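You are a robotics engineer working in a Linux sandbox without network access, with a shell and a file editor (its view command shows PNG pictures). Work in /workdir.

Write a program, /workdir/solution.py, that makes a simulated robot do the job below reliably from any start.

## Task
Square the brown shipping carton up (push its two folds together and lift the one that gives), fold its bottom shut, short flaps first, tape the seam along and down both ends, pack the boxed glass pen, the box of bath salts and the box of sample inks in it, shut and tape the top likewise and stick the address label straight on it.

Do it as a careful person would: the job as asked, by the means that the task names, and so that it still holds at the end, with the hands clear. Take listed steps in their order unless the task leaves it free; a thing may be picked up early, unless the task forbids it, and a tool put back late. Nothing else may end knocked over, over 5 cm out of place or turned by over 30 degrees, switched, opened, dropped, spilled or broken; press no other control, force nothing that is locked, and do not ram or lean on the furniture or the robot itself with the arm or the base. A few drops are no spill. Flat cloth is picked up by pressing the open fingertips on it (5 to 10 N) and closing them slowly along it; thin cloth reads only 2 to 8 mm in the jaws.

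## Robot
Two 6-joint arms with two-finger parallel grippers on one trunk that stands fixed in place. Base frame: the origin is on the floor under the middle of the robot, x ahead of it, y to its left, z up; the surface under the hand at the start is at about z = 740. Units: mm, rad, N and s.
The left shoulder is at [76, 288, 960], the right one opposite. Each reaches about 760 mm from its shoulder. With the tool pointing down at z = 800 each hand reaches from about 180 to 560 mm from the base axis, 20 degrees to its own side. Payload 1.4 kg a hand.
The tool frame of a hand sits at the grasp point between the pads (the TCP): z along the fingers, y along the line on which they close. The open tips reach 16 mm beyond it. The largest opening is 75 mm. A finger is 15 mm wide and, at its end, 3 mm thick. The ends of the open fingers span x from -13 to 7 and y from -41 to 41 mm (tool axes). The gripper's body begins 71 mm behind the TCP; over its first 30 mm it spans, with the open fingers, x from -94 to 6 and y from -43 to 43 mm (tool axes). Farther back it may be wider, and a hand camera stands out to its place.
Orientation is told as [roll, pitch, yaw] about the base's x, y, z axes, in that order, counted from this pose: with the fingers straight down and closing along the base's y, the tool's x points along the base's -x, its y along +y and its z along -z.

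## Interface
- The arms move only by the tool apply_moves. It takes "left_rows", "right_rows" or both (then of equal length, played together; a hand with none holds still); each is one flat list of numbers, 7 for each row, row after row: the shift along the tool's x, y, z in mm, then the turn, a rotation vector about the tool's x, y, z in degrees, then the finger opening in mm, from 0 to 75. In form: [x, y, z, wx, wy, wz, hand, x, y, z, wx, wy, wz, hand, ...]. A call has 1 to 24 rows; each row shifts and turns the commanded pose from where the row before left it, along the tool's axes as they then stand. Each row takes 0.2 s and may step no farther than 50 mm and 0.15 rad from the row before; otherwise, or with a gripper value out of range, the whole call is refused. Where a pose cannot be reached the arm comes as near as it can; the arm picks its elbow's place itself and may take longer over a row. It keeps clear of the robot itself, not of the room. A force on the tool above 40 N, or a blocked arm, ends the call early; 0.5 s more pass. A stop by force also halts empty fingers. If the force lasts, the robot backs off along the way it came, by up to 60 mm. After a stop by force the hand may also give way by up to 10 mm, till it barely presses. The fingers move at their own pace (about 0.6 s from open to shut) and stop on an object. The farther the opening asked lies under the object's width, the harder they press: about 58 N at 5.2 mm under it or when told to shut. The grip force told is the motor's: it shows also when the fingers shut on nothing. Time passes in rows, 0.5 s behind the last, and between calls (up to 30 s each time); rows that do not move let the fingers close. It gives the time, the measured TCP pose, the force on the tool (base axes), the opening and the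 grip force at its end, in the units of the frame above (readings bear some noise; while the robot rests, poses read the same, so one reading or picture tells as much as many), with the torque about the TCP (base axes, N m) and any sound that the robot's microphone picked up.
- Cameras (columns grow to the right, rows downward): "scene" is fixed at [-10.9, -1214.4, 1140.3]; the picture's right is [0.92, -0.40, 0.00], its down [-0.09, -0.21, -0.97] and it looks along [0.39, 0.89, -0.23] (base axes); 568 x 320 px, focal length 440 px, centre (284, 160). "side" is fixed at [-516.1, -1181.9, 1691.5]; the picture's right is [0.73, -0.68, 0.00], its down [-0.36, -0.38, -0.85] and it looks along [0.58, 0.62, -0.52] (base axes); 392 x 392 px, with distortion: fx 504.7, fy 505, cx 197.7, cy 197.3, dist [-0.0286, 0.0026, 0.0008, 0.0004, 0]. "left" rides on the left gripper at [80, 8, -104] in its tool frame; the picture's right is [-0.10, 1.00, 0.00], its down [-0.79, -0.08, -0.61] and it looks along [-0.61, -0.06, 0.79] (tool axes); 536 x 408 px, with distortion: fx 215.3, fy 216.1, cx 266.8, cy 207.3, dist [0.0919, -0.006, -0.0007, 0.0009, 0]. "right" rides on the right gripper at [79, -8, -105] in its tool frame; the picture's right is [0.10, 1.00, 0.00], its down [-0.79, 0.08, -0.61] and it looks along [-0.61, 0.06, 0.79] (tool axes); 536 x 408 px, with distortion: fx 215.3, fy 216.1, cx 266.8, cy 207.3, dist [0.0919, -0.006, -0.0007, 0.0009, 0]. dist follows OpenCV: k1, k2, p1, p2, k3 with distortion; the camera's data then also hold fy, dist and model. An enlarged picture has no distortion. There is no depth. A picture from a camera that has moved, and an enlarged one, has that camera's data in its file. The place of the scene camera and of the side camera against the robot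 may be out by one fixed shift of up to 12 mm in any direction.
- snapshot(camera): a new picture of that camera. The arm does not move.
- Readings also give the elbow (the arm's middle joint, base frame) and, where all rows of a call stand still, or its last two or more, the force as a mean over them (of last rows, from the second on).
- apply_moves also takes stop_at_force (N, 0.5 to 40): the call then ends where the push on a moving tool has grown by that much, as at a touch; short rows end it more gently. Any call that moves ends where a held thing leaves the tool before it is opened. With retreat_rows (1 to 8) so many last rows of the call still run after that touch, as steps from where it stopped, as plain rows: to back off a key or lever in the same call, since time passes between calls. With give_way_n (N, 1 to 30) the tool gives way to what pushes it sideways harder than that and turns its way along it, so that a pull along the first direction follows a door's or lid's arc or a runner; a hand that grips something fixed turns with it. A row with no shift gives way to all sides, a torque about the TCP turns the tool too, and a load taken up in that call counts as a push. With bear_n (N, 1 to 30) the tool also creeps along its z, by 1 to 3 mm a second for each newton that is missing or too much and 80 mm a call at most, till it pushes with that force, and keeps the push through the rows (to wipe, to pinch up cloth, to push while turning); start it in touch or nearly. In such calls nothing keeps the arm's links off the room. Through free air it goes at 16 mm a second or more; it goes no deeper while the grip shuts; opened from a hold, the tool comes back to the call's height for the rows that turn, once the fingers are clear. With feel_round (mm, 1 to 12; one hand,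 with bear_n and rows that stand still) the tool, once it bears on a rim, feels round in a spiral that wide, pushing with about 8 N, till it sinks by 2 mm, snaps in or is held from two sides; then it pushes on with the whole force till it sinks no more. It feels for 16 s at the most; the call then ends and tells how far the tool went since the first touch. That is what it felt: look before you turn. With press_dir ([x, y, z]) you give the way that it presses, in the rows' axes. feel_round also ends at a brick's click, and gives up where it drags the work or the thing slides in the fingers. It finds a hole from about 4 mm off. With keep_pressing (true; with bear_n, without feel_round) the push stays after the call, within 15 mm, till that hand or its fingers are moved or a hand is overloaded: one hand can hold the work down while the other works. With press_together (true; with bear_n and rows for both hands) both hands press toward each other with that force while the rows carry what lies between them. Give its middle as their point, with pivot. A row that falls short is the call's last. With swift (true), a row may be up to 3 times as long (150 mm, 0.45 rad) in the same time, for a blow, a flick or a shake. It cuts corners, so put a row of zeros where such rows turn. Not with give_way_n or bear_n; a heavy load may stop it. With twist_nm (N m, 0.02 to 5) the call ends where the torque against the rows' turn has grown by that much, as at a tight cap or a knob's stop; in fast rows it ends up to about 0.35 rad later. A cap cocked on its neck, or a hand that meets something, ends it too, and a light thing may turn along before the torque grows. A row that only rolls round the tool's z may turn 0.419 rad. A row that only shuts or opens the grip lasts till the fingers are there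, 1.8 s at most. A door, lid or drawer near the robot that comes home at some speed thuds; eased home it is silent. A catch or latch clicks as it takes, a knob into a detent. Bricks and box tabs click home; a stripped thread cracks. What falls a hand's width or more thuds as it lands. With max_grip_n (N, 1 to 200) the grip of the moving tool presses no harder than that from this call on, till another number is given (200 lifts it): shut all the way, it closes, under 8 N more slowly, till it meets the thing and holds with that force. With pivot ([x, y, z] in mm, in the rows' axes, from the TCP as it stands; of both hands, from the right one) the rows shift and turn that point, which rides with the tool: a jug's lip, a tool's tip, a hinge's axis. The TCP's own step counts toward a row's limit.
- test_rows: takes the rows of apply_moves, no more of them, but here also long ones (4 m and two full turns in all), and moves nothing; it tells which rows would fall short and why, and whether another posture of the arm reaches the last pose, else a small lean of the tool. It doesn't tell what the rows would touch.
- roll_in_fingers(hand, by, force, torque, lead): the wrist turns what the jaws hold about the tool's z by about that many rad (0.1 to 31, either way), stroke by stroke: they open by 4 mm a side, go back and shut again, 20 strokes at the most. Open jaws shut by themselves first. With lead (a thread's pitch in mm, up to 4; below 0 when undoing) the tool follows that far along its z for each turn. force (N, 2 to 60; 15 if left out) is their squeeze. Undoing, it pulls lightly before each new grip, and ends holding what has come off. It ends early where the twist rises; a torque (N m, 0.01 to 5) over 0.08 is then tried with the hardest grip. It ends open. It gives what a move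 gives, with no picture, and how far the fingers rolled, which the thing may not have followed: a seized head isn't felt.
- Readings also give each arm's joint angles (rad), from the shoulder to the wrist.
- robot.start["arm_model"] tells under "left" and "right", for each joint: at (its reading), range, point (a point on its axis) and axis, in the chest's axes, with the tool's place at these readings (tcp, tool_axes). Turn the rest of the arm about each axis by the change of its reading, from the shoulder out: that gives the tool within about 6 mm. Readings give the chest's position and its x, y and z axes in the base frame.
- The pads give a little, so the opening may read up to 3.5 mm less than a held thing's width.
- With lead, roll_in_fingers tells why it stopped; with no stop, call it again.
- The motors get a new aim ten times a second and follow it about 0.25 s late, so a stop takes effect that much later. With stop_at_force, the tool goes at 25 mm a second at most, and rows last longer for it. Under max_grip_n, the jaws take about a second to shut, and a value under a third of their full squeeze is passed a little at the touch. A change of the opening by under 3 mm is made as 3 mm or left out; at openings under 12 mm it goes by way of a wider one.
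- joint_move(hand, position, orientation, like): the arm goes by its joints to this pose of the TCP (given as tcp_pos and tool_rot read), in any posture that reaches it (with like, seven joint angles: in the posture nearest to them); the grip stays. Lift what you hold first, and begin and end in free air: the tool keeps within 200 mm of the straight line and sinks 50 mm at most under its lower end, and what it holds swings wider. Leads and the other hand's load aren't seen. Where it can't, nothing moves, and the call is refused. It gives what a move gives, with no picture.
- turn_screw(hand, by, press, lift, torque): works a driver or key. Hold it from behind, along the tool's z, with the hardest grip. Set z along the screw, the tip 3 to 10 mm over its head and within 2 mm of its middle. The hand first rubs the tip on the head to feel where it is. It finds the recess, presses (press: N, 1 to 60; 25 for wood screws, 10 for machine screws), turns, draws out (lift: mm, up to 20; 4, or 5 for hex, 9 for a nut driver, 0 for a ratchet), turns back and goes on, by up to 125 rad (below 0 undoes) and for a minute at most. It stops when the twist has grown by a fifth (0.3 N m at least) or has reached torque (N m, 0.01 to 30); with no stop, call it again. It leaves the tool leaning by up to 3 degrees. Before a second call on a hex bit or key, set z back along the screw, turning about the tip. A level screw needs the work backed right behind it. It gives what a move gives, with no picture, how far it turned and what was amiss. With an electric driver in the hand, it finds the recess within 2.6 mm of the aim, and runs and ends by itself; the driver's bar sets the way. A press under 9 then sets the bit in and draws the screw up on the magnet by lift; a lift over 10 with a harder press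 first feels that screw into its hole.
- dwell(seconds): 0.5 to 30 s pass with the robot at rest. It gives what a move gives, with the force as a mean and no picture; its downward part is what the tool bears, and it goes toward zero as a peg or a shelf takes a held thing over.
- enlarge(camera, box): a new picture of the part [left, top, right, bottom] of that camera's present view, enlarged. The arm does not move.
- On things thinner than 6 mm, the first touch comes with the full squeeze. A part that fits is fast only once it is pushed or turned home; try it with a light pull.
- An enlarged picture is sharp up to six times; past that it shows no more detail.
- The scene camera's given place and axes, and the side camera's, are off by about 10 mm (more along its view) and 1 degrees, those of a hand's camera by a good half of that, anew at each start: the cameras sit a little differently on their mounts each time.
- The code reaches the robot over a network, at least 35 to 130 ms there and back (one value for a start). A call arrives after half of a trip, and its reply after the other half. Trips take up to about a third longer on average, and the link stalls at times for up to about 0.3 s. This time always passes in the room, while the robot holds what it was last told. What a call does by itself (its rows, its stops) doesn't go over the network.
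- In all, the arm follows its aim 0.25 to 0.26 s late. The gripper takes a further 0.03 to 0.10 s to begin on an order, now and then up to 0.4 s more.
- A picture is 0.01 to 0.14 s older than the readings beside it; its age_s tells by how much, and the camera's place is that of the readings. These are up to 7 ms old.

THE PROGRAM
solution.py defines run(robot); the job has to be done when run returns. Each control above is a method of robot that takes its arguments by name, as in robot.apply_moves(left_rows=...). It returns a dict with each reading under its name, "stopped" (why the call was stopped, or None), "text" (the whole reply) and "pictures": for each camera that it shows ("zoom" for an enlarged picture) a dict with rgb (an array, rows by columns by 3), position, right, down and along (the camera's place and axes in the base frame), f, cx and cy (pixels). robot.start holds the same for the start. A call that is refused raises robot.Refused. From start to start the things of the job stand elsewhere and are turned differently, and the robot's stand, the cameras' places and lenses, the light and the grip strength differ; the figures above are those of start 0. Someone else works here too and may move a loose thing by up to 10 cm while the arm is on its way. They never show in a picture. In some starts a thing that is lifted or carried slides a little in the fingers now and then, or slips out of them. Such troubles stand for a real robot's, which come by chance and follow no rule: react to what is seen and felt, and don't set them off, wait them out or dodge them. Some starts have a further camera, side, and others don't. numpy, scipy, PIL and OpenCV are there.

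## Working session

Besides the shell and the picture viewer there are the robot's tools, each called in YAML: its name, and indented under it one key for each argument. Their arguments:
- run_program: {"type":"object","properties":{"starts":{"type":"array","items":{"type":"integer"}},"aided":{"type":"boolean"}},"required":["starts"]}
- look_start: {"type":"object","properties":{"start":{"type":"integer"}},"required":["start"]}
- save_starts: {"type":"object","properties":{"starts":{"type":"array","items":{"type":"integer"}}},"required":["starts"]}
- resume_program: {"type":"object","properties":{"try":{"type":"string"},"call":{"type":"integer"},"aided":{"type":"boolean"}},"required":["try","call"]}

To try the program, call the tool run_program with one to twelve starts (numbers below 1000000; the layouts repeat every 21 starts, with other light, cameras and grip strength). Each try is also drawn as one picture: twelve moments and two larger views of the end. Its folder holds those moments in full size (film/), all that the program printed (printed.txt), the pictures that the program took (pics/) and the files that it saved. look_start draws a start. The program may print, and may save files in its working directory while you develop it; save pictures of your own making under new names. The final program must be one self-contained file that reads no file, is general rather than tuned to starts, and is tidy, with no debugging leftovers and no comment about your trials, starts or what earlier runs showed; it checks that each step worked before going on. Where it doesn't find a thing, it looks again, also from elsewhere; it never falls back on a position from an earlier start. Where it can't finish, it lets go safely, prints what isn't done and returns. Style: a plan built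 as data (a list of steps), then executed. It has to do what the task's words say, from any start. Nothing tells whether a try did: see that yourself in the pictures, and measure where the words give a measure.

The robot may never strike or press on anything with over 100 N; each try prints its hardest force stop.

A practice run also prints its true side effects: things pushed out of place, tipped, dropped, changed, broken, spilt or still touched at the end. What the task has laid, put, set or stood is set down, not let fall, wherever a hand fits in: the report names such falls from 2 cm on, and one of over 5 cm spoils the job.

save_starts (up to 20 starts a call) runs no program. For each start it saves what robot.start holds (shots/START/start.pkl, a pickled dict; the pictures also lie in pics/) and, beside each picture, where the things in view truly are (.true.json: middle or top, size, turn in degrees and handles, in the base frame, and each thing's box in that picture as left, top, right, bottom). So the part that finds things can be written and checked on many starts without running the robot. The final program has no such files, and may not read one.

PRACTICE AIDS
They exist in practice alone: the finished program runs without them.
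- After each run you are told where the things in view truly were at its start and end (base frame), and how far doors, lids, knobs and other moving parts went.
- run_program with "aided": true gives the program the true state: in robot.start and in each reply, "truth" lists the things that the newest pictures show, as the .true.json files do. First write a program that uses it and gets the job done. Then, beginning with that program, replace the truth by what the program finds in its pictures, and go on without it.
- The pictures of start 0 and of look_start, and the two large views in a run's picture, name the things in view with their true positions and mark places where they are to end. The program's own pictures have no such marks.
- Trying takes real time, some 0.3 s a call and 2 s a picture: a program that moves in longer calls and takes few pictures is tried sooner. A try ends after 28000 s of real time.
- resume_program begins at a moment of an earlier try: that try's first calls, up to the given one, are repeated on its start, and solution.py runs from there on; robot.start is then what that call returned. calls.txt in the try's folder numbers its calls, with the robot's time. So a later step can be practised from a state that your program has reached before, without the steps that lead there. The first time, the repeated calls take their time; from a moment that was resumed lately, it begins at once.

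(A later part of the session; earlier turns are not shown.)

```bash
cd /workdir && cat src/calib.py src/arm.py
```

```text
# ----------------------------------------------------------------------------------------------------------------------
# Finding the flat carton, and calibrating the arms on it
# ----------------------------------------------------------------------------------------------------------------------


def flat_outline():
    """The upper face's edges of the flat carton, clockwise from above, about the middle of its lower long wall."""
    def edge(*corners):
        return [[x, y, min(12.5, 7 + (x + 115) * 5.5 / 150)] for x, y in corners]
    half = [edge((-111.6, 52), (-111.6, 128)), edge((-111.6, 128), (32, 128)), edge((38, 131.4), (261.8, 131.4)),
            edge((261.8, 131.4), (261.8, 55.5)), edge((32, 128), (32, 55.5)), edge((38, 55.5), (38, 131.4))]
    return np.vstack([half, np.array(half)[:, ::-1] * [1, -1, 1]])


FLAT_OUTLINE = flat_outline()
FLAT_MIDDLE = np.array([75.0, 0, 10])


def spot_flat_carton(picture, near=None):
    """Searches a picture for the flat carton. Gives its frame and how well it fits, from 0 to 1."""
    cell = 5.0
    xs, ys = np.meshgrid(np.arange(0, 900, cell), np.arange(-800, 450, cell))
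    points = np.stack([xs, ys, np.full_like(xs, TABLE + 10)], axis=-1)
    card = sample(picture.like("card"), picture.pixels(points))
    votes = ((2 * card - 1) * picture.shows(points)).astype(np.float32)
    u, v = np.meshgrid(*[np.arange(-56, 57) * cell] * 2)
    best = (-1, None)
    for yaw in np.arange(-130, -49, 2.0):
        local = np.abs(np.stack([u, v], axis=-1) @ rot(Z, yaw)[:2, :2]) - [187, 130]
        outside = local.max(axis=-1)
        kernel = np.where(outside < 0, 1 + 2.0 * (outside > -25), -3.0 * (outside < 25)).astype(np.float32)
        score = cv2.filter2D(votes, -1, kernel / np.abs(kernel).sum(), borderType=cv2.BORDER_CONSTANT)
        allowed = (xs > 230) & (xs < 720) if near is None else np.hypot(xs - near[0], ys - near[1]) < 130
        k = np.argmax(np.where(allowed, score, -1))
        if score.flat[k] > best[0]:
            best = (score.flat[k], flat(xs.flat[k], ys.flat[k], yaw) @ pose(-FLAT_MIDDLE * [1, 1, 0]))
    return best[1], best[0]


def outline_edges(picture, view, search):
    return Edges(picture, picture.warmth, apply(view, FLAT_OUTLINE), search, 0.04, spacing=6)


def fit_flat_carton(picture, frame):
    """Lays the flat carton's outline on a picture. Gives its edges and its pose for the camera, or None."""
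    start, x = inv(picture.frame) @ frame, np.zeros(6)
    middle = pose(FLAT_MIDDLE)
    for search, scale in ((16, 3), (10, 2), (6, 1), (3, 0.5), (2, 0.4)):
        outline = lambda x: apply(start @ middle @ twist(x) @ inv(middle), FLAT_OUTLINE)
        edges = outline_edges(picture, start @ middle @ twist(x) @ inv(middle), search)
        if search > 8:
            keep = edges.index % 6 < 4
            edges.index, edges.part, edges.normal, edges.pixels = (a[keep] for a in (edges.index, edges.part, edges.normal, edges.pixels))
        if len(edges.index) < 40:
            return None
        x, _ = solve(lambda x: edges.residuals(outline(x)), x, [20, 20, 12, 3, 3, 4], scale=scale)
    support = edges.support(outline(x))
    if support.sum() < 0.7 * edges.expected.sum() or (support >= 5).sum() < 7:
        return None
    return edges, start @ middle @ twist(x) @ inv(middle)


class Calibration:
    """Finds the errors of both arms, and where the flat carton lies, from pictures of it."""

    def __init__(self, rig):
        self.rig, self.views, self.place = rig, [], None

    @property
    def carton(self):
        return flat(*self.place)

    def count(self, arm):
        return sum(picture.arm is arm for picture, _ in self.views)

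    def camera(self, arm, bent, errors):
        return arm.base(errors) @ arm.motors.forward(bent + np.radians(errors[:6])) @ arm.mount @ twist(errors[11:])

    def add(self, picture):
        """Takes a picture in, if it shows the carton well. Older ones that disagree with it are dropped: it has moved."""
        fit = fit_flat_carton(picture, self.carton) if self.views else None
        if fit is None:
            frame, score = spot_flat_carton(picture)
            fit = fit_flat_carton(picture, frame) if score > 0.35 else None
        if fit is None:
            return
        seen = picture.frame @ fit[1]
        place = np.array([seen[0, 3], seen[1, 3], heading(seen[:, 0])])
        self.views.append((picture, fit[0]))
        if len(self.views) == 1:
            self.place = place
        if self.update() > 4:
            self.views, self.place = self.views[-1:], place
            self.update()

    def misfits(self, view, errors, place):
        picture, edges = view
        return edges.residuals(apply(inv(self.camera(picture.arm, picture.bent, errors)) @ flat(*place), FLAT_OUTLINE))[::2]

    def update(self):
        """Fits all pictures anew. Gives by how many pixels the worst of them is off."""
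        n, arms, cache = len(ERROR_SPREAD), self.rig.arms, {}

        def each(x):
            for k, view in enumerate(self.views):
                errors = x[:n] if view[0].arm is arms[0] else x[n:2 * n]
                key = (k, errors.tobytes(), x[-3:].tobytes())
                if key not in cache:
                    cache[key] = self.misfits(view, errors, x[-3:])
                yield cache[key]

        x = np.concatenate([arm.errors for arm in arms] + [self.place])
        sigma, centre = np.r_[ERROR_SPREAD, ERROR_SPREAD, [100.0] * 3], np.r_[np.zeros(2 * n), self.place]
        for scale in (15, 5, 1.5):
            x, _ = solve(lambda x: np.concatenate(list(each(x))), x, sigma, centre, scale, rounds=2)
        self.place = x[-3:]
        for k, arm in enumerate(arms):
            arm.calibrate(x[k * n:(k + 1) * n])
        return max(np.median(np.abs(misfits)) for misfits in each(x))

    def pictures(self):
        """Its pictures, placed by what is known now."""
        for picture, _ in self.views:
            picture.frame = self.camera(picture.arm, picture.bent, picture.arm.errors)
        return [picture for picture, _ in self.views]

    def next_view(self, arm):
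        """The free posture from which another picture of the carton tells most about this arm."""
        def slopes(bent):
            here = self.camera(arm, bent, arm.errors)
            moves = [inv(here) @ self.camera(arm, bent, arm.errors + 0.01 * step) for step in np.diag(ERROR_SPREAD)]
            return np.array([np.r_[m[:3, 3], np.degrees(logm(m[:3, :3])) / 0.25] for m in moves]).T * 100

        known = np.eye(len(ERROR_SPREAD))
        for picture, _ in self.views:
            if picture.arm is arm:
                known += slopes(picture.bent).T @ slopes(picture.bent)
        random, middle = self.rig.random, apply(self.carton, FLAT_MIDDLE)
        eyes = random.uniform([180, middle[1] - 230, 940], [600, middle[1] + 280, 1130], (500, 3))
        qs, slack = arm.chain.inverse(arm.aimed(eyes, middle + random.normal(0, 20, eyes.shape), random.uniform(-110, 110, len(eyes)), 14))
        qs = qs[slack > 0]
        qs = qs[self.rig.clearance(arm, qs) > 25]
        best = (-1, None)
        for q in qs[:60]:
            corners = apply(inv(arm.chain.forward(q) @ arm.camera) @ self.carton, FLAT_OUTLINE.reshape(-1, 3))
            pixels = arm.lens.project(corners)
            if (arm.lens.inside(pixels) & (pixels[:, 1] < 290)).mean() > 0.8:
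                jac = slopes(q - np.radians(arm.errors[:6]))
                best = max(best, (np.linalg.slogdet(known + jac.T @ jac)[1], q), key=lambda b: b[0])
        return best[1]
# ----------------------------------------------------------------------------------------------------------------------
# The arms
# ----------------------------------------------------------------------------------------------------------------------

HANDS = ("left", "right")
JOINTS = [0, 1, 3, 4, 5, 6]
STIFFNESS = np.array([80.0, 80, 80, 10, 10, 10])                  # N m per rad
FRICTION = np.radians([0.18, 0.65, 0.4, 0.25, 0.45, 0.35])        # how far a moving joint trails its aim
PLAY = np.radians([0.11, 0.045, 0.05, 0.04, 0.03, 0.07])          # how far a link trails its motor
SAG = np.radians([0, 0.045, 0, 0.3, 0.3, 0.3])                    # rad per N m
LINK_MASSES = np.array([1.4, 1.0, 0.45, 0.4, 0.9])
ERROR_SPREAD = np.r_[[2.0] * 6, 5, 5, 4, 0.4, 0.4, 0.7, 0.7, 0.7, 0.3, 0.3, 0.3]   # joints, base, camera mount
FINGER = np.array([[-37.7, 0, -30], [-25.4, 0, -10], [-12.3, 0, 8], [-4, 0, 16], [6.2, 0.9, 16], [6.6, 2.7, 8],
                   [6, 6.7, -12], [6.6, 11, -24], [6.6, 16.1, -36], [5.9, 22, -48]])
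FINGER_BASES = (np.array([[6.1, 22.6, -56], [6, 24.2, -70], [-25, 24.4, -70]]),
                np.array([[7.9, 22.8, -56], [6.4, 24, -62], [-25, 24, -62]]))
FINGER_BALLS = np.array([[3, 1.5, 12, 4], [-3, 1.5, 12, 4], [1, 2.5, 3, 5], [-10, 2.5, 3, 5], [0, 4, -10, 6],
                         [-18, 4, -10, 6], [-2, 7, -26, 8], [-26, 6, -26, 8], [-6, 11, -42, 12], [-36, 10, -44, 12],
                         [-6, 12, -60, 12], [-32, 12, -60, 12], [-58, 12, -60, 12], [-82, 12, -62, 12]])
PALM_BALLS = np.array([[x, y, -86, 18] for x in (-78, -44, -10) for y in (-27, 0, 27)]
                      + [[-44, 0, -120, 36], [5, 0, -123, 9], [28, 0, -119, 9], [52, 0, -115, 9], [84, 0, -110, 22]])
TIP = np.array([1.0, 0, 16])
TIP_CORNERS = np.vstack([FINGER[2:6], FINGER[4:6] * [1, -1, 1]]) - TIP


def read_pose(reply, name):
    return pose(reply[name + "_tcp_pos"], Rotation.from_euler("xyz", reply[name + "_tool_rot"]).as_matrix() @ DOWN)


class Arm:
    """One arm. Its angles are those of its links; the motors read them with the errors found by calibration."""

    def __init__(self, name, start):
        self.name, self.side = name, 1 if name == "left" else -1
        model, chest = start["arm_model"][name], pose(start["chest position"], np.array(start["chest axes"]).T)
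        tool = np.array(model["tool_axes"])
        low, high = np.array(model["range"])[JOINTS].T
        self.motors = Chain(np.array(model["at"])[JOINTS], apply(chest, np.array(model["point"])[JOINTS]),
                            np.array([chest[:3, :3] @ unit(model["axis"][j]) for j in JOINTS]),
                            chest @ pose(model["tcp"], axes(tool[2], tool[0])), low, high)
        self.mount = pose([79.2, 7.7 * self.side, -104.5], axes([-0.61, -0.06 * self.side, 0.79], [-0.1 * self.side, 1, 0]))
        self.lens, self.grey = Picture(start["pictures"][name]), np.array([128.0, 126, 116])
        self.grip, self.mounted = 75.0, False
        self.unload()
        self.way = np.zeros(6)
        self.errors = np.zeros(len(ERROR_SPREAD))
        self.read(start)
        self.calibrate(self.errors)
        self.resume()

    def read(self, reply):
        self.reading = read_pose(reply, self.name)
        self.angles = np.array(reply[self.name + "_joint angles"])[JOINTS]
        self.force = np.array(reply[self.name + "_contact_force"])
        self.width = reply[self.name + "_grip_width"]

    def unload(self):
        """The hand holds nothing. A load has balls that fill it, a weight and a middle, in the tool's frame."""
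        self.held, self.weight, self.middle = np.zeros((0, 4)), 0.0, np.zeros(3)

    @contextmanager
    def supposing(self, **state):
        """For planning, lets the arm be in another state for a while."""
        before = {name: getattr(self, name) for name in state}
        vars(self).update(state)
        try:
            yield
        finally:
            vars(self).update(before)

    def resume(self):
        """Takes the place where the arm stands as its aim."""
        self.sent, self.goal, self.way = self.reading, self.q, np.zeros(6)
        self.relax()

    def relax(self):
        """Drops the pushes and the corrections that its aim holds."""
        self.lead, self.push, self.thrust = np.zeros(6), np.zeros(6), np.zeros(3)

    def base(self, errors):
        foot = pose(self.motors.points[0])
        return foot @ twist(np.r_[errors[6:11], 0]) @ inv(foot)

    def calibrate(self, errors):
        if hasattr(self, "goal"):
            self.goal = self.goal + np.radians(errors[:6] - self.errors[:6])
        self.errors, m, base = errors, self.motors, self.base(errors)
        offset, margin = np.radians(errors[:6]), np.array([0.1, 0.1, 0.08, 0.05, 0.05, 0.06])
        self.chain = Chain(m.q0, apply(base, m.points), m.spins @ base[:3, :3].T, base @ m.tool,
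                           np.maximum(m.low + offset + margin, [-9, -9, 0.5, -9, -9, -9]), m.high + offset - margin)
        self.camera = self.mount @ twist(errors[11:])
        p = self.chain.points
        crook = p[2] + 60 * unit(unit(p[2] - p[1]) + np.cross(unit(p[3] - p[2]), self.chain.spins[2]))
        links = [(1, p[1] + s * (p[2] - p[1]), 42) for s in (0, 0.25, 0.5, 0.75, 1)]
        links += [(2, crook + s * (p[3] - crook), 38) for s in np.linspace(0, 1, 6)]
        wrist = p[5] + self.chain.spins[5] * np.dot(p[4] - p[5], self.chain.spins[5])
        links += [(3, p[3], 42), (3, (p[3] + p[4]) / 2, 38), (3, wrist + 58 * unit(p[4] - wrist), 40), (4, wrist, 42)]
        self.link_of = np.array([j for j, _, _ in links])
        self.link_balls = np.array([[*centre, radius] for _, centre, radius in links])

    def sag(self, q):
        """How far gravity bends each joint beyond its motor."""
        m = self.motors
        links = m.motions(q)[0]
        p = (links[:, :3, :3] @ m.points[..., None])[..., 0] + links[:, :3, 3]
        spins = (links[:, :3, :3] @ m.spins[..., None])[..., 0]
        middles = np.vstack([(p[1:4] + p[2:5]) / 2, p[5], apply(links[5] @ m.tool, [[-30, 0, -90], self.middle])])
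        masses = np.triu(np.ones((6, 6)), -1) * np.r_[LINK_MASSES, self.weight / 9.81]
        moment = masses @ middles - masses.sum(axis=1, keepdims=True) * p
        return SAG * 9.81e-3 * (moment[:, 0] * spins[:, 1] - moment[:, 1] * spins[:, 0])

    @property
    def bent(self):
        """The links' angles, but for the calibrated offsets."""
        return self.angles + self.sag(self.angles) - PLAY * self.way

    @property
    def q(self):
        return self.bent + np.radians(self.errors[:6])

    @property
    def tool(self):
        return self.chain.forward(self.q)

    @property
    def target(self):
        return self.chain.forward(self.goal)

    def aim(self, q):
        """The pose to command so that the links come to these angles."""
        motor = q - np.radians(self.errors[:6])
        motor = motor - self.sag(motor) + (FRICTION + PLAY) * self.way + self.lead + self.push
        motor = motor + self.bend_for(q, self.weight * Z, self.middle)
        return self.motors.forward(np.clip(motor, self.motors.low + 0.01, self.motors.high - 0.01))

    def bend_for(self, q, force, at=TIP):
        """How far the joints' aims must lie ahead for a point of the tool to push with this force."""
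        tools, jacobians = self.chain.jacobians(q)
        forces = np.broadcast_to(force, (len(tools), 3))
        wrenches = np.hstack([forces, np.cross(tools[:, :3, :3] @ at, forces)])
        return (wrenches[:, None] @ jacobians).reshape(np.shape(q)) * 1e-3 / STIFFNESS

    def lag(self, at=TIP):
        """How far a point of the tool is from where it is wanted, and the force that would make up for it."""
        error = apply(self.target, at) - apply(self.tool, at)
        bends = self.bend_for(np.tile(self.goal, (3, 1)), np.eye(3), at)
        return error, np.linalg.solve(1e3 * bends * STIFFNESS @ bends.T, error)

    def hand_balls(self, grip=None):
        """The balls that fill the hand, those of the fingertips last."""
        finger = FINGER_BALLS[::-1] + [0, (self.grip if grip is None else grip) / 2, 0, 0]
        return np.vstack([PALM_BALLS, np.stack([finger, finger * [1, -1, 1, 1]], axis=1).reshape(-1, 4)])

    def balls(self, qs, grip=None):
        """Centres and radii of the balls that fill the arm, the hand and what it holds, for rows of angles."""
        links = self.chain.motions(qs)
        hand = moved(self.chain.tool, np.vstack([self.held, self.hand_balls(grip)]))
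        frames = links[:, self.link_of]
        arm = (frames[..., :3, :3] @ self.link_balls[:, :3, None])[..., 0] + frames[..., :3, 3]
        tool = hand[:, :3] @ links[:, 5, :3, :3].transpose(0, 2, 1) + links[:, 5, None, :3, 3]
        return np.concatenate([arm, tool], axis=1), np.r_[self.link_balls[:, 3], hand[:, 3]]

    def commanded_balls(self, qs, grip=None):
        """The balls as the robot's own guard against collisions takes them: by the motors' aims, wider, without the load."""
        if self.weight:
            qs = qs + self.bend_for(qs, self.weight * Z, self.middle)
        centres, radii = self.balls(qs - np.radians(self.errors[:6]), grip)
        links = len(self.link_balls)
        own = np.r_[:links, links + len(self.held):len(radii)]
        return centres[:, own] - self.errors[6:9], radii[own] + np.where(own < links, 11, 2)

    def finger_outline(self, opening):
        """The outline of both fingers as the hand's camera sees it, in the tool's frame, dark on its right."""
        outlines = []
        for base, side in zip(FINGER_BASES, (self.side, -self.side)):
            points = (np.vstack([FINGER, base]) + [0, opening / 2, 0]) * [1, side, 1]
            outlines.append(points if side > 0 else points[::-1])
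        return outlines

    def find_mount(self, picture):
        """Finds where the camera sits on the hand from the outline of the open fingers."""
        outline = apply(inv(self.mount), np.vstack([chain_of(o) for o in self.finger_outline(self.width)]))
        darkness, picture.hidden[:] = -picture.rgb.mean(axis=2) / 70, False
        index, part = along(outline, 6)
        way = outline[index, 1] - outline[index, 0]
        points = outline[index, 0] + part[:, None] * way
        normal = (picture.project(points + 0.01 * way) - picture.project(points))[:, ::-1] * [-1, 1]
        normal *= 3 / np.linalg.norm(normal, axis=1, keepdims=True)
        shifts = np.mgrid[-14:14.1:1, -14:14.1:1, -21:21.1:1.5].reshape(3, -1).T
        pixels = picture.project((points - shifts[:, None]).reshape(-1, 3)).reshape(len(shifts), -1, 2)
        soft = cv2.GaussianBlur(darkness, (0, 0), 1)
        contrast = np.clip(sample(soft, pixels + normal) - sample(soft, pixels - normal), -0.5, 0.5).mean(axis=1)
        x = np.r_[shifts[contrast.argmax()], 0, 0, 0]
        for search, scale in ((4, 0.8), (3, 0.5), (2, 0.3)):
            edges = Edges(picture, darkness, apply(inv(twist(x)), outline), search, 0.05, spacing=3)
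            x, _ = solve(lambda x: edges.residuals(apply(inv(twist(x)), outline)), x, [6, 6, 8, 0.35, 0.35, 0.35], scale=scale)
        if edges.support(apply(inv(twist(x)), outline)).sum() > 0.65 * edges.expected.sum():
            self.mount, self.mounted = self.mount @ twist(x), True
            self.calibrate(self.errors)
        return self.mounted

    def own_mask(self, picture):
        """The pixels of the hand's camera that show the hand itself."""
        mask = np.zeros((picture.height, picture.width), np.uint8)
        corners = np.array([[x, y, z] for x in (8, -94) for y in (-46, 46) for z in (-60, -104)])
        for points in self.finger_outline(self.width) + [corners]:
            pixels = picture.project(apply(inv(self.camera), points))
            cv2.fillConvexPoly(mask, cv2.convexHull(pixels.round().astype(np.int32)), 1)
        return cv2.dilate(mask, np.ones((9, 9), np.uint8)) > 0

    def aimed(self, eyes, at, rolls, above):
        """The tool's poses that put its camera at these eyes, with a point so many degrees above the picture's middle."""
        sights = unit(at - eyes)
        rights = unit(np.cross(unit((at - self.chain.points[0]) * [1, 1, 0]) + 0.6 * Z, sights))
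        turns = np.stack([rights, np.cross(sights, rights), sights], axis=-1) @ spun(Z, np.radians(rolls)) @ spun(X, -np.radians(above))
        return poses_of(eyes, turns) @ inv(self.camera)

    def follow(self, poses):
        """Joint angles along a row of poses, or None where the arm cannot follow it."""
        qs, slack = self.chain.inverse(poses)
        return qs if slack.min() > -0.03 and np.abs(np.diff(np.vstack([self.goal, qs]), axis=0)).max() < 0.7 else None
```

```bash
cd /workdir && cat src/rig.py src/handling.py
```

```text
# ----------------------------------------------------------------------------------------------------------------------
# Moving and looking
# ----------------------------------------------------------------------------------------------------------------------

TRUNK = [Box(pose(), [-200, -400, 740], [164, 400, 905]), Box(pose(), [-120, -55, 800], [0, 55, 1800])]
PARKED = {"left": np.array([0.12, -0.3, 1.95, 1.15, 1.57, 0]), "right": np.array([-0.4, -0.2, 1.9, 1.2, 1.57, 0])}
JOINT_WEIGHTS = np.array([1.0, 1, 0.8, 0.5, 0.4, 0.25])
Way = namedtuple("Way", "poses qs picks cost")


def joint_line(a, b, step=0.04):
    return np.linspace(a, b, 2 + int(np.abs(b - a).max() / step))[1:]


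def between(ours, theirs):
    """For rows of two sets of balls, how near they come to each other."""
    (a, a_radii), (b, b_radii) = ours, theirs
    squares = (a ** 2).sum(-1)[:, :, None] + (b ** 2).sum(-1)[:, None] - 2 * a @ b.transpose(0, 2, 1)
    return (np.sqrt(np.maximum(squares, 0)) - a_radii[:, None] - b_radii).min(axis=(1, 2))


class Rig:
    """Both arms, their cameras and the things that they must keep clear of."""

    def __init__(self, robot):
        self.robot = robot
        self.left, self.right = self.arms = [Arm(name, robot.start) for name in HANDS]
        self.obstacles, self.heard = {}, ""
        self.random = np.random.default_rng(0)

    def other(self, arm):
        return self.right if arm is self.left else self.left

    def besides(self, *names):
        """The boxes of all obstacles but these."""
        return [box for name, boxes in self.obstacles.items() if name not in names for box in boxes]

    @contextmanager
    def without(self, *names):
        """For planning, lets these obstacles be gone for a while."""
        obstacles, self.obstacles = self.obstacles, {name: boxes for name, boxes in self.obstacles.items() if name not in names}
        try:
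            yield
        finally:
            self.obstacles = obstacles

    def call(self, name, **arguments):
        try:
            reply = getattr(self.robot, name)(**arguments)
        except self.robot.Refused as refusal:
            raise Trouble(f"the robot refused {name}: {refusal}") from refusal
        self.heard += " ".join(re.findall(r"heard:.*", reply["text"]))
        if "left_tcp_pos" in reply:
            for arm in self.arms:
                arm.read(reply)
        return reply

    def look(self, arm, at=None, span=None):
        """A picture of the hand's camera, or one enlarged to so many mm around a point."""
        if at is None:
            picture = Picture(self.call("snapshot", camera=arm.name)["pictures"][arm.name])
        else:
            seen = apply(inv(arm.tool @ arm.camera), at)
            (u, v), half = arm.lens.project(seen)[0], np.clip(arm.lens.focal[0] * span / 2 / seen[2], 34, 200)
            u, v = np.clip(u, 1.3 * half, arm.lens.width - 1.3 * half), np.clip(v, half, arm.lens.height - half)
            box = [int(k) for k in (u - 1.3 * half, v - half, u + 1.3 * half, v + half)]
            picture = Picture(self.call("enlarge", camera=arm.name, box=box)["pictures"]["zoom"])
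        return self.placed(arm, picture)

    def watch(self, arm, points, distances, elevations=(35, 80), bearings=(-180, 180)):
        """A picture of these points, from a free posture that shows them well.

        Distances, elevations and bearings are the ranges in which the camera may be, from the points' middle."""
        middle, other = np.mean(points, axis=0), self.other(arm)
        far, up, about, roll, above = self.random.uniform(*np.transpose([distances, elevations, bearings, (-180, 180), (5, 28)]), (3000, 5)).T
        eyes = middle + far[:, None] * (spun(Z, np.radians(about)) @ spun(Y, -np.radians(up)))[..., 0]
        tools = arm.aimed(eyes, middle, roll, above)
        qs, slack = arm.chain.inverse(tools)
        qs, cameras = qs[slack > 0.05], tools[slack > 0.05] @ arm.camera
        seen = (points - cameras[:, None, :3, 3]) @ cameras[:, :3, :3]
        lens = arm.lens
        lens.hidden = arm.own_mask(lens)
        shown = lens.clear(lens.project(seen.reshape(-1, 3))).reshape(seen.shape[:2]) & (seen[..., 2] > 15)
        centres, radii = other.balls(other.goal)
        balls = (centres - cameras[:, None, :3, 3]) @ cameras[:, :3, :3]
        shown &= ((balls ** 2).sum(axis=2)[:, None] - np.maximum(unit(seen) @ balls.swapaxes(1, 2), 0) ** 2 > radii ** 2).all(axis=2)
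        costs = np.linalg.norm((qs - arm.goal) * JOINT_WEIGHTS, axis=1) - 10 * shown.mean(axis=1) + far[slack > 0.05] / 300
        qs = qs[np.argsort(costs)[:150]]
        for q in qs[self.clearance(arm, qs) > 25][:3] if len(qs) else ():
            try:
                self.travel(arm, q)
                return self.look(arm)
            except Trouble:
                continue
        return self.look(arm)

    def placed(self, arm, picture):
        picture.arm, picture.bent, picture.tool = arm, arm.bent, arm.tool
        picture.frame, other = picture.tool @ arm.camera, self.other(arm)
        ours, theirs = (np.column_stack([centres[0], radii]) for centres, radii in (arm.balls(arm.q), other.balls(other.q)))
        picture.cover(arm.own_mask(picture), np.vstack([ours[:9], theirs]))
        grey = picture.find_grey()
        picture.grey = arm.grey = arm.grey if grey is None else grey
        return picture

    def play(self, paths, pushes=None, **options):
        """Moves arms through rows of joint angles, together. Tells whether they went all the way."""
        count, pushes = max(len(path) for path in paths.values()), pushes or {}
        rows, states = {arm: [] for arm in paths}, {arm: [] for arm in paths}
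        for k in range(count):
            aims = {}
            for arm, path in paths.items():
                q = path[min(k, len(path) - 1)]
                arm.way = np.where(np.abs(q - arm.goal) > 1e-3, np.sign(q - arm.goal), arm.way)
                if arm in pushes:
                    arm.push = pushes[arm][min(k, len(pushes[arm]) - 1)]
                arm.goal, aims[arm] = q, arm.aim(q)
            parts = 1 + int(max(max(np.divide(gap(arm.sent, aims[arm]), (49, 8.4))) for arm in paths))
            for arm in paths:
                start = arm.sent
                for part in range(parts):
                    aim = blend(start, aims[arm], (part + 1) / parts)
                    step, arm.sent = inv(arm.sent) @ aim, aim
                    rows[arm].append([*step[:3, 3], *np.degrees(logm(step[:3, :3])), arm.grip])
                    states[arm].append((arm.sent, arm.goal, arm.push))
        for done in range(0, len(next(iter(rows.values()))), 24):
            batch = {arm.name + "_rows": np.ravel(rows[arm][done:done + 24]).tolist() for arm in paths}
            reply = self.call("apply_moves", **batch, **options)
            short = dict(re.findall(r"(left|right) hand out of reach\D*(\d+)", reply["text"]))
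            if reply["stopped"] or short:
                for arm in paths:
                    if reply["stopped"] or arm.name in short:
                        arm.resume()
                    else:
                        arm.sent, arm.goal, arm.push = states[arm][done + min(map(int, short.values())) - 1]
            if any(arm.weight and arm.width < 10 for arm in paths):
                raise Trouble("a hand has lost what it held")
            if reply["stopped"] or short:
                return False
        return True

    def align(self, arm):
        """In free air, makes sure that the robot's commanded pose is the one that the arm's model holds."""
        arm.relax()
        arm.goal = arm.q
        arm.sent = arm.aim(arm.goal)
        angles = Rotation.from_matrix(arm.sent[:3, :3] @ DOWN.T).as_euler("xyz")
        self.call("joint_move", hand=arm.name, position=arm.sent[:3, 3].tolist(), orientation=angles.tolist(),
                  like=np.insert(arm.angles, 2, 0).tolist())

    def settle(self, *arms, within=2.0, at=TIP, rounds=3):
        """Corrects the aims until the tools have come to where they are wanted. Tells whether nothing is in their way."""
        def miss(arm):
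            return max(np.linalg.norm(apply(arm.tool, at) - apply(arm.target, at)), gap(arm.tool, arm.target)[1] / 0.7)

        for _ in range(rounds):
            before = {arm: (miss(arm), arm.lead) for arm in arms if miss(arm) > within}
            if not before:
                break
            for arm in before:
                error = arm.goal - arm.q
                error[np.abs(error) < 1e-3] = 0
                arm.lead = np.clip(arm.lead + 0.9 * error, -0.35, 0.35)
                arm.way = np.where(error != 0, np.sign(error), arm.way)
            self.play({arm: [arm.goal] for arm in before})
            if any(miss(arm) > max(5, 0.7 * was) for arm, (was, _) in before.items()):
                for arm, (_, lead) in before.items():
                    arm.lead = lead
                return False
        return True

    def fingers(self, openings, **options):
        for arm, opening in openings.items():
            arm.grip = float(opening)
        return self.play({arm: [arm.goal] * 4 for arm in openings}, **options)

    def straight(self, goals, thrusts=None, step=25.0, degrees=6.0, rows=1, at=TIP, **options):
        """Moves tools together along straight lines, each to a pose or through a list of poses.

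        Thrusts are the forces with which the point "at" of a tool shall push when it gets to these poses."""
        point = {arm: pose(at[arm] if isinstance(at, dict) else at) for arm in goals}
        keys = {arm: np.array([arm.target, *np.reshape(poses, (-1, 4, 4))]) @ point[arm] for arm, poses in goals.items()}
        count = len(next(iter(keys.values()))) - 1
        marks = [k + (part + 1) / parts for k in range(count)
                 for parts in [max(rows, *(len(line(poses[k:k + 2], step, degrees)) for poses in keys.values()))]
                 for part in range(parts)]
        paths, pushes = {}, {}
        for arm, poses in keys.items():
            legs = [int(np.ceil(mark)) - 1 for mark in marks]
            paths[arm] = arm.follow([blend(poses[k], poses[k + 1], mark - k) for k, mark in zip(legs, marks)] @ inv(point[arm]))
            if paths[arm] is None:
                raise Trouble(f"the {arm.name} arm cannot follow its way")
            forces = np.vstack([arm.thrust, np.broadcast_to((thrusts or {}).get(arm, np.zeros(3)), (count, 3))])
            pushes[arm] = [arm.bend_for(q, forces[k] + (mark - k) * (forces[k + 1] - forces[k]), point[arm][:3, 3])
                           for q, k, mark in zip(paths[arm], legs, marks)]
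            arm.thrust = forces[-1]
        return self.play(paths, pushes, **options)

    def clearance(self, arm, qs, ignore=(), grip=None, other=None, touched=(), thrust=None):
        """For rows of joint angles, how near the arm and its load come to anything.

        The other arm counts where it stands, or at the given angles; ignore names obstacles, "table" or "arm".
        The touched boxes count as well, but not for the fingertips, which push with the given thrust."""
        centres, radii = arm.balls(qs, grip)
        room = np.full(len(centres), 200.0)
        if "table" not in ignore:
            room = np.minimum(room, (centres[..., 2] - radii - TABLE).min(axis=1))
        for box in TRUNK:
            room = np.minimum(room, (box.distance(centres[:, 4:]) - radii[4:]).min(axis=1))
        shoulder = np.linalg.norm(centres[:, 15:, None] - centres[:, None, :4], axis=-1) - radii[15:, None] - radii[:4]
        room = np.minimum(room, shoulder.min(axis=(1, 2)) - 10)
        for box in self.besides(*ignore):
            room = np.minimum(room, (box.distance(centres) - radii).min(axis=1))
        for box in touched:
            apart = box.distance(centres[:, :-8]) - radii[:-8]
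            room = np.minimum(room, (apart + np.where(radii[:-8] < 8.5, 8, 0)).min(axis=1))
        if "arm" not in ignore:
            partner = self.other(arm)
            room = np.minimum(room, between((centres, radii), partner.balls(partner.goal if other is None else other)) - 8)
            theirs = partner.commanded_balls(partner.goal + partner.push if other is None else other)
            for aims in [qs] if thrust is None else [qs, qs + arm.bend_for(qs, thrust)]:
                room = np.minimum(room, between(arm.commanded_balls(aims, grip), theirs))
        return room

    def plan(self, arm, layers, costs=0.0, links=None, touched=None, others=None, room=5.0, **scene):
        """Finds the best row of poses, one out of each layer, or None.

        Links tell which choice may follow which; else any that differs little may. For each layer, touched gives
        boxes that only the fingertips may come near, and others the other arm's angles."""
        layers = np.asarray(layers)
        qs, slack = (a.reshape(layers.shape[:2] + a.shape[1:]) for a in arm.chain.inverse(layers))
        price = np.where(slack > 0, costs + 60 * np.maximum(0.3 - slack, 0) ** 2, np.inf)
        alive, totals, parents = [], None, []
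        for k in range(len(layers)):
            here = np.flatnonzero(np.isfinite(price[k]))
            if k and len(here):
                steps = np.abs(qs[k, here, None] - qs[k - 1, alive[-1]])
                allowed = steps.max(axis=2) < 0.9
                if links is not None:
                    allowed &= links[np.ix_(here, alive[-1])]
                ways = np.where(allowed, totals + 6 * (steps ** 2).sum(axis=2), np.inf)
                here, ways = here[allowed.any(axis=1)], ways[allowed.any(axis=1)]
            if not len(here):
                return None
            free = self.clearance(arm, qs[k, here], other=None if others is None else others[k],
                                  touched=touched[k] if touched else (), **scene)
            good = free >= room
            if not good.any():
                return None
            totals = price[k, here[good]] + 0.01 * np.maximum(25 - free[good], 0) ** 2
            if k:
                totals += ways[good].min(axis=1)
                parents.append(ways[good].argmin(axis=1))
            alive.append(here[good])
        picks = [np.argmin(totals)]
        for parent in parents[::-1]:
            picks.insert(0, parent[picks[0]])
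        picks = [options[pick] for options, pick in zip(alive, picks)]
        rows = np.arange(len(layers))
        return Way(layers[rows, picks], qs[rows, picks], picks, totals.min())

    def choose(self, arm, ways, costs=0.0, **options):
        """The best of several rows of poses, or None."""
        return self.plan(arm, np.swapaxes(ways, 0, 1), np.divide(costs, len(ways[0])), np.eye(len(ways), dtype=bool), **options)

    def plan_both(self, wishes):
        """Ways for both arms that keep clear of each other, or None. The wishes are the arguments of plan."""
        best = None
        for leader, follower in (self.arms, self.arms[::-1]):
            one = self.plan(leader, **{**wishes[leader], "ignore": (*wishes[leader].get("ignore", ()), "arm")})
< truncated lines 271-428 >
...cos(np.radians(corner)), max(corner - 90, 0)
    fold = np.array([LENGTH / 2 + WIDTH * cosine + BOARD * sine + 5 - beyond / 15, 0, WIDTH * sine - 3.2 + beyond / 10])
    force = share * np.interp(corner, [5, 8, 12, 20, 30, 45, 60, 90], [24, 22, 19, 14, 10, 7, 5, 4])
    push, down = force * unit(fold + LENGTH / 2 * X), (2 + 0.15 * force) * (not np.any(left_off))
    return Hold(corner, Touch(np.add([-117, 0, 1], left_off), np.interp(corner, [60, 100], [45, 57]), push * [1, 1, 0] - down * Z),
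                Touch(fold + right_off, np.interp(corner, [0, 30, 80, 110], [0, -10, -10, 8]), -push))


def on_top(corner, along=0.0, down=0.0, above=0.0, left_off=(0, 0, 0)):
    """The right fingertips on the upper wall of the lying carton, and the left ones at its left fold or beside it."""
    top = rot(Y, -corner) @ X * WIDTH + [20, 0, 2 * BOARD + above]
    return Hold(corner, at_folds(max(corner, 100), 0.3, left_off).left, Touch(top, -12, np.array([-along, 0, -down])))


ASIDE = (-115, 0, 170)


def raising(corner):
    """The phases that push the two folds together until the walls lean past upright, and let them spring back."""
    def beyond(*angles):
        return [at_folds(max(angle, corner)) for angle in angles]
    return [Phase([at_folds(corner, 0, (-18, 0, 40), (15, 0, 48)), at_folds(corner, 0, (-7, 0, 0.5), (10, 0, 0))], settle=True),
            Phase([at_folds(corner, 0)] + beyond(2, 5, 8, 13)),
            Phase(beyond(19, 24, 30, 42, 54)),
            Phase(beyond(66, 78, 90, 100, 108, 116), wait=12),
            Phase([at_folds(104, 0), at_folds(90, 0), at_folds(76, 0), at_folds(62, 0, right_off=(10, 0, 0)),
                   at_folds(62, 0, right_off=(15, 0, 50))])]


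def overbending(corner, wait=15):
    """The phases that take the walls from their resting angle to their stop, from where they spring back square."""
    return [Phase([on_top(corner, above=25)], settle=True),
            Phase([on_top(corner), on_top(corner, 1, 3), on_top((corner + 90) / 2, 1.5, 3.5), on_top(90, 2, 4),
                   on_top(100, 1.5, 5), on_top(110, 1, 6)]),
            Phase([on_top(110, 1, 6, left_off=off) for off in ((-18, 0, 14), (-50, 0, 70), ASIDE)]),
            Phase([on_top(angle, 0, 6, left_off=ASIDE) for angle in (120, 128, 136)], wait=wait),
            Phase([on_top(angle, 0, down, left_off=ASIDE) for angle, down in ((125, 4), (114, 3), (102, 2), (90, 1))]
                  + [on_top(90, above=30, left_off=ASIDE)])]


class Handling:
    """What the two hands do with the carton."""

    def __init__(self, rig):
        self.rig, self.carton, self.guesses, self.bent = rig, None, [], []

    def place_carton(self, carton):
        self.carton = carton
        self.rig.obstacles["carton"] = carton.boxes()

    def expect(self, carton, *alternatives, bent=()):
        """Notes what the carton should be like after the next action, what else it may be like, and which flaps are bent."""
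        self.guesses, self.bent = [carton, self.carton, *alternatives], bent

    def has_room(self, stages):
        """Whether the carton keeps clear of all other things in these stages."""
        points = np.vstack([box.skeleton() for stage in stages for box in stage.boxes()])
        points = np.vstack([points] + [points * [1, 1, 0] + Z * (TABLE + height) for height in (15, 74)])
        return all(box.distance(points).min() > 12 for box in self.rig.besides("carton"))

    def go_to(self, ways, grips=None):
        """Takes the hands through free air to where their ways begin."""
        self.rig.fingers(grips or dict.fromkeys(ways, 0))
        self.rig.gather({arm: way.qs[0] for arm, way in ways.items()})
        self.rig.settle(*ways, within=1.2)
        self.note("arrived")

    def plan_touches(self, tracks, stages, away=(20, 20), **limits):
        """Ways for the closed fingertips along rows of points and normals, from and to a little off the surface."""
        wishes, touched = {}, [[TABLE_TOP, *stage.boxes()] for stage in stages[:1] + stages + stages[-1:]]
        for arm, track in tracks.items():
            points, normals = np.array([track[0], *track, track[-1]]).swapaxes(0, 1)
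            points[[0, -1]] += np.c_[list(away)] * normals[[0, -1]]
            wishes[arm] = dict(**fingertip_layers(points, normals, **limits), grip=0, ignore=("carton", "table"), room=4, touched=touched)
        return self.rig.plan_both(wishes)

    def plan_slide(self, carton, goal):
        """How two fingertips drag the flat carton to another site, or None."""
        stages = [carton] + [carton.copy(frame) for frame in line([carton.frame, goal.frame], 40, 8)]
        tracks = {arm: np.array([apply(bed_of(stage), spot) for stage in stages]) for arm, spot in zip(self.rig.arms, ([-40, 0, 9], [190, 0, 12.5]))}
        ways = self.has_room(stages[2:]) and self.plan_touches({arm: [(point, Z) for point in track] for arm, track in tracks.items()}, stages, lean=30)
        return Carry(ways, None, {arm: unit(track[-1] - track[0] + 1e-6) for arm, track in tracks.items()}, stages[-1]) if ways else None

    def slide(self, plan):
        rig, ways = self.rig, plan.ways
        self.expect(plan.end)
        self.go_to(ways)
        rig.straight({arm: way.poses[[1, 1]] for arm, way in ways.items()}, {arm: [0 * Z, -5 * Z] for arm in ways}, rows=3)
        rig.straight({arm: way.poses[2:-1] for arm, way in ways.items()}, {arm: 1.7 * plan.pushes[arm] - 5 * Z for arm in ways}, step=10)
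        self.place_carton(plan.end)
        rig.straight({arm: way.poses[-2:] for arm, way in ways.items()}, rows=3)

    def plan_bending(self, carton, phases):
        """How both hands' closed fingertips go through the holds of these phases on the lying carton, or None."""
        def hand(touch, pitch):
            turned = bed[:3, :3] @ rot(X, pitch) @ axes(rot(Y, -touch.tilt) @ -Z, -Y)
            return pose(apply(bed, touch.tip) - turned @ TIP, turned)
        bed, holds, pitches = bed_of(carton), [hold for phase in phases for hold in phase.holds], np.arange(-24, 49, 12)
        stages = [lying_carton(bed, hold.corner) for hold in holds]
        ways = self.has_room(stages[::2]) and self.rig.plan_both({
            arm: dict(layers=[[hand(getattr(hold, arm.name), pitch) for pitch in pitches] for hold in holds], costs=(pitches / 40) ** 2,
                      links=np.abs(pitches[:, None] - pitches) <= 12, grip=0, ignore=("carton", "table"), room=2,
                      touched=[[TABLE_TOP, *stage.boxes()] for stage in stages])
            for arm in self.rig.arms})
        return Bend(ways, bed, phases) if ways else None

    def bend(self, plan):
        """Takes the fingertips through the phases, and checks that the carton keeps up with them."""
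        rig, (ways, bed, phases), done = self.rig, plan, 0
        self.expect(*(lying_carton(bed, corner) for corner in (phases[-1].holds[-1].corner + 3, 78, 48, 32, 16)))
        self.go_to(ways)
        for phase in phases:
            part, done = slice(done, done + len(phase.holds)), done + len(phase.holds)
            thrusts = {arm: [bed[:3, :3] @ getattr(hold, arm.name).force for hold in phase.holds] for arm in ways}
            rig.straight({arm: way.poses[part] for arm, way in ways.items()}, thrusts, rows=4)
            self.place_carton(lying_carton(bed, phase.holds[-1].corner))
            self.note("bent", phase.holds[-1].corner)
            if phase.settle:
                rig.settle(rig.right, within=0.6)
            if max(gap(arm.tool, arm.target)[0] for arm in ways) > 28:
                raise Trouble("the fingertips have slipped off the carton")
            if phase.wait:
                rig.call("dwell", seconds=phase.wait)

    def plan_tumble(self, carton, goal):
        """How the hands lift the carton between its short walls, turn it about its long axis and set it down, or None.

        The left hand's open fingertips turn it; it pivots on the closed fingertips of the right."""
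        rig = self.rig
        frames = [carton.copy(frame).rested().frame for frame in line([carton.frame, goal.frame], 70, 15)]
        frames = [carton.frame] * 2 + [shifted(frame, 20 * Z) for frame in [carton.frame] + frames] + frames[-1:] * 2
        stages = [carton.copy(frame) for frame in frames]
        faces = {arm: np.array([stage.wall(carton.short_wall(arm.side)) for stage in stages]) @ pose(Y * BOARD / 2) for arm in rig.arms}
        for face in faces.values():
            face[[0, -1]] = face[[0, -1]] @ pose(22 * Y)
        turns, links, leans = paired_turns(np.arange(0, 360, 15), np.arange(-21, 29, 7))
        scene = dict(ignore=("carton",), touched=[stage.boxes() for stage in stages])
        ways = self.has_room(stages[2:-1]) and rig.plan_both({
            rig.left: dict(layers=faces[rig.left][:, None] @ touching(0 * Y, Y, turns), costs=(leans / 25) ** 2, links=links, grip=75, **scene),
            rig.right: dict(**fingertip_layers(faces[rig.right][:, :3, 3], faces[rig.right][:, :3, 1], 38), grip=0, **scene)})
        pushes = {arm: -face[:, :3, 1] for arm, face in faces.items()}
        return Carry(ways, {rig.left: 75, rig.right: 0}, pushes, stages[-1]) if ways else None

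    def tumble(self, plan, force=7.0):
        rig, (ways, grips, pushes, end) = self.rig, plan
        self.expect(end, self.carton.at(end.site))
        self.go_to(ways, grips)
        rig.straight({arm: shifted(way.poses[1], 2 * pushes[arm][1]) for arm, way in ways.items()}, rows=5)
        rig.straight({arm: way.poses[1] for arm, way in ways.items()}, {arm: force * pushes[arm][1] for arm in ways}, rows=4)
        self.note("clamped")
        rig.straight({arm: way.poses[2:-1] for arm, way in ways.items()}, {arm: force * pushes[arm][2:-1] for arm in ways}, step=12, degrees=3)
        self.note("carried")
        self.place_carton(end)
        rig.straight({arm: way.poses[-2:] for arm, way in ways.items()}, rows=4)

    def plan_push(self, carton, goal):
        """How two fingertips push the standing carton toward another site, or None.

        They turn it by opposite corners of its short walls, or shove it crosswise by a long wall."""
        stages = [carton] + [carton.copy(frame) for frame in line([carton.frame, goal.frame], 40, 12)]
        turning, across = goal.site[2] - carton.site[2], apply(inv(seam_of(carton)), goal.frame[:3, 3])[1]
        tracks = {}
        for arm in self.rig.arms:
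            if abs(turning) < 10 < abs(across):
                normal = -np.sign(across) * Y
                point = (WIDTH / 2 + BOARD) * normal - 75 * arm.side * X
            else:
                normal = -arm.side * X
                point = (LENGTH / 2 + BOARD) * normal + 55 * np.sign(turning) * np.cross(Z, normal)
            tracks[arm] = [(apply(seam, point - 42 * Z), seam[:3, :3] @ normal) for seam in map(seam_of, stages)]
        ways = self.has_room(stages[1:]) and self.plan_touches(tracks, stages, lean=70, flat_side=1, weight=2)
        return Carry(ways, None, None, stages[-1]) if ways else None

    def push(self, plan):
        rig, ways = self.rig, plan.ways
        self.expect(plan.end)
        self.go_to(ways)
        rig.straight({arm: way.poses[1:-1] for arm, way in ways.items()}, step=6, degrees=3)
        rig.settle(*ways)
        self.note("pushed")
        self.place_carton(plan.end)
        rig.straight({arm: way.poses[-1] for arm, way in ways.items()}, step=10)

    def plan_folding(self, carton, walls):
        """How the closed fingertips fold the upper flaps of the short or the long walls, or None."""
        creasing, end = CREASINGS[walls], carton.up
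        flaps = {arm: (carton.short_wall(arm.side) if walls == SHORT_WALLS else carton.long_wall(arm.side), end) for arm in self.rig.arms}
        start = min(min(carton.flaps[flap] for flap in flaps.values()), 80)
        angles = np.linspace(start, creasing.last, 2 + int((creasing.last - start) / 18))
        stages = [carton.folded(walls, end, angle) for angle in angles]
        tracks = {arm: [(apply(face, [creasing.place * arm.side, BOARD / 2, np.interp(angle, *creasing.radii)]), face[:3, 1])
                        for angle in angles for face in [carton.flap(*flap, angle)]] for arm, flap in flaps.items()}
        ways = self.plan_touches(tracks, stages, away=(14, 0), lean=80, flat_side=1, weight=4)
        return ways and Fold(ways, flaps, angles, creasing, {arm: carton.flap(*flap, 0) for arm, flap in flaps.items()})

    def push_flaps(self, plan, angle, thrusts):
        """Takes the fingertips to where the flaps have this angle. The thrusts are given in the flaps' frames."""
        place = np.interp(angle, plan.angles, np.arange(len(plan.angles)))
        k = min(int(place), len(plan.angles) - 2)
        turns = {arm: crease[:3, :3] @ rot(X, angle) for arm, crease in plan.creases.items()}
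        self.rig.straight({arm: blend(way.poses[k + 1], way.poses[k + 2], place - k) for arm, way in plan.ways.items()},
                          {arm: turns[arm] @ thrusts[arm] for arm in turns}, rows=2)
        return turns

    def fold(self, plan, hold=4):
        """Folds two flaps toward each other step by step, holds them for their creases to set, and lets them spring back.

        Tells whether they went all the way."""
        (start, last), walls = plan.angles[[0, -1]], [wall for wall, _ in plan.flaps.values()]
        self.expect(self.carton.folded(walls, self.carton.up, SET * last), bent=list(plan.flaps.values()))
        self.go_to(plan.ways)
        extras = {arm: np.zeros(3) for arm in plan.ways}
        self.push_flaps(plan, start, extras)
        for angle in [*np.linspace(start, last, int((last - start) / 7))[1:], *[last] * hold]:
            moment = np.interp(angle - start, *plan.creasing.moments)
            for _ in range(4):
                thrusts = {arm: extra - Y * moment / np.interp(angle, *plan.creasing.radii) for arm, extra in extras.items()}
                turns = self.push_flaps(plan, angle, thrusts)
                lags = {arm: arm.lag() for arm in extras}
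                extras = {arm: np.clip(extras[arm] + 0.6 * lags[arm][1] @ turns[arm], -9, 9) for arm in extras}
                worst = max(np.linalg.norm(error) for error, _ in lags.values())
                if worst < (4 if angle == last else 7):
                    break
            if worst > 14:
                break
            if angle == last:
                self.rig.call("dwell", seconds=2)
        self.note("folded", angle)
        for back, share in zip(np.linspace(angle, max(SET * angle - 6, start), 5)[1:], (0.6, 0.3, 0.1, 0)):
            self.push_flaps(plan, back, {arm: share * thrust for arm, thrust in thrusts.items()})
        self.place_carton(self.carton.folded(walls, self.carton.up, max(SET * angle, start)))
        self.rig.straight({arm: shifted(arm.target, 22 * unit(Z + (crease[:3, :3] @ rot(X, back))[:, 1])) for arm, crease in plan.creases.items()})
        return worst < 14
```

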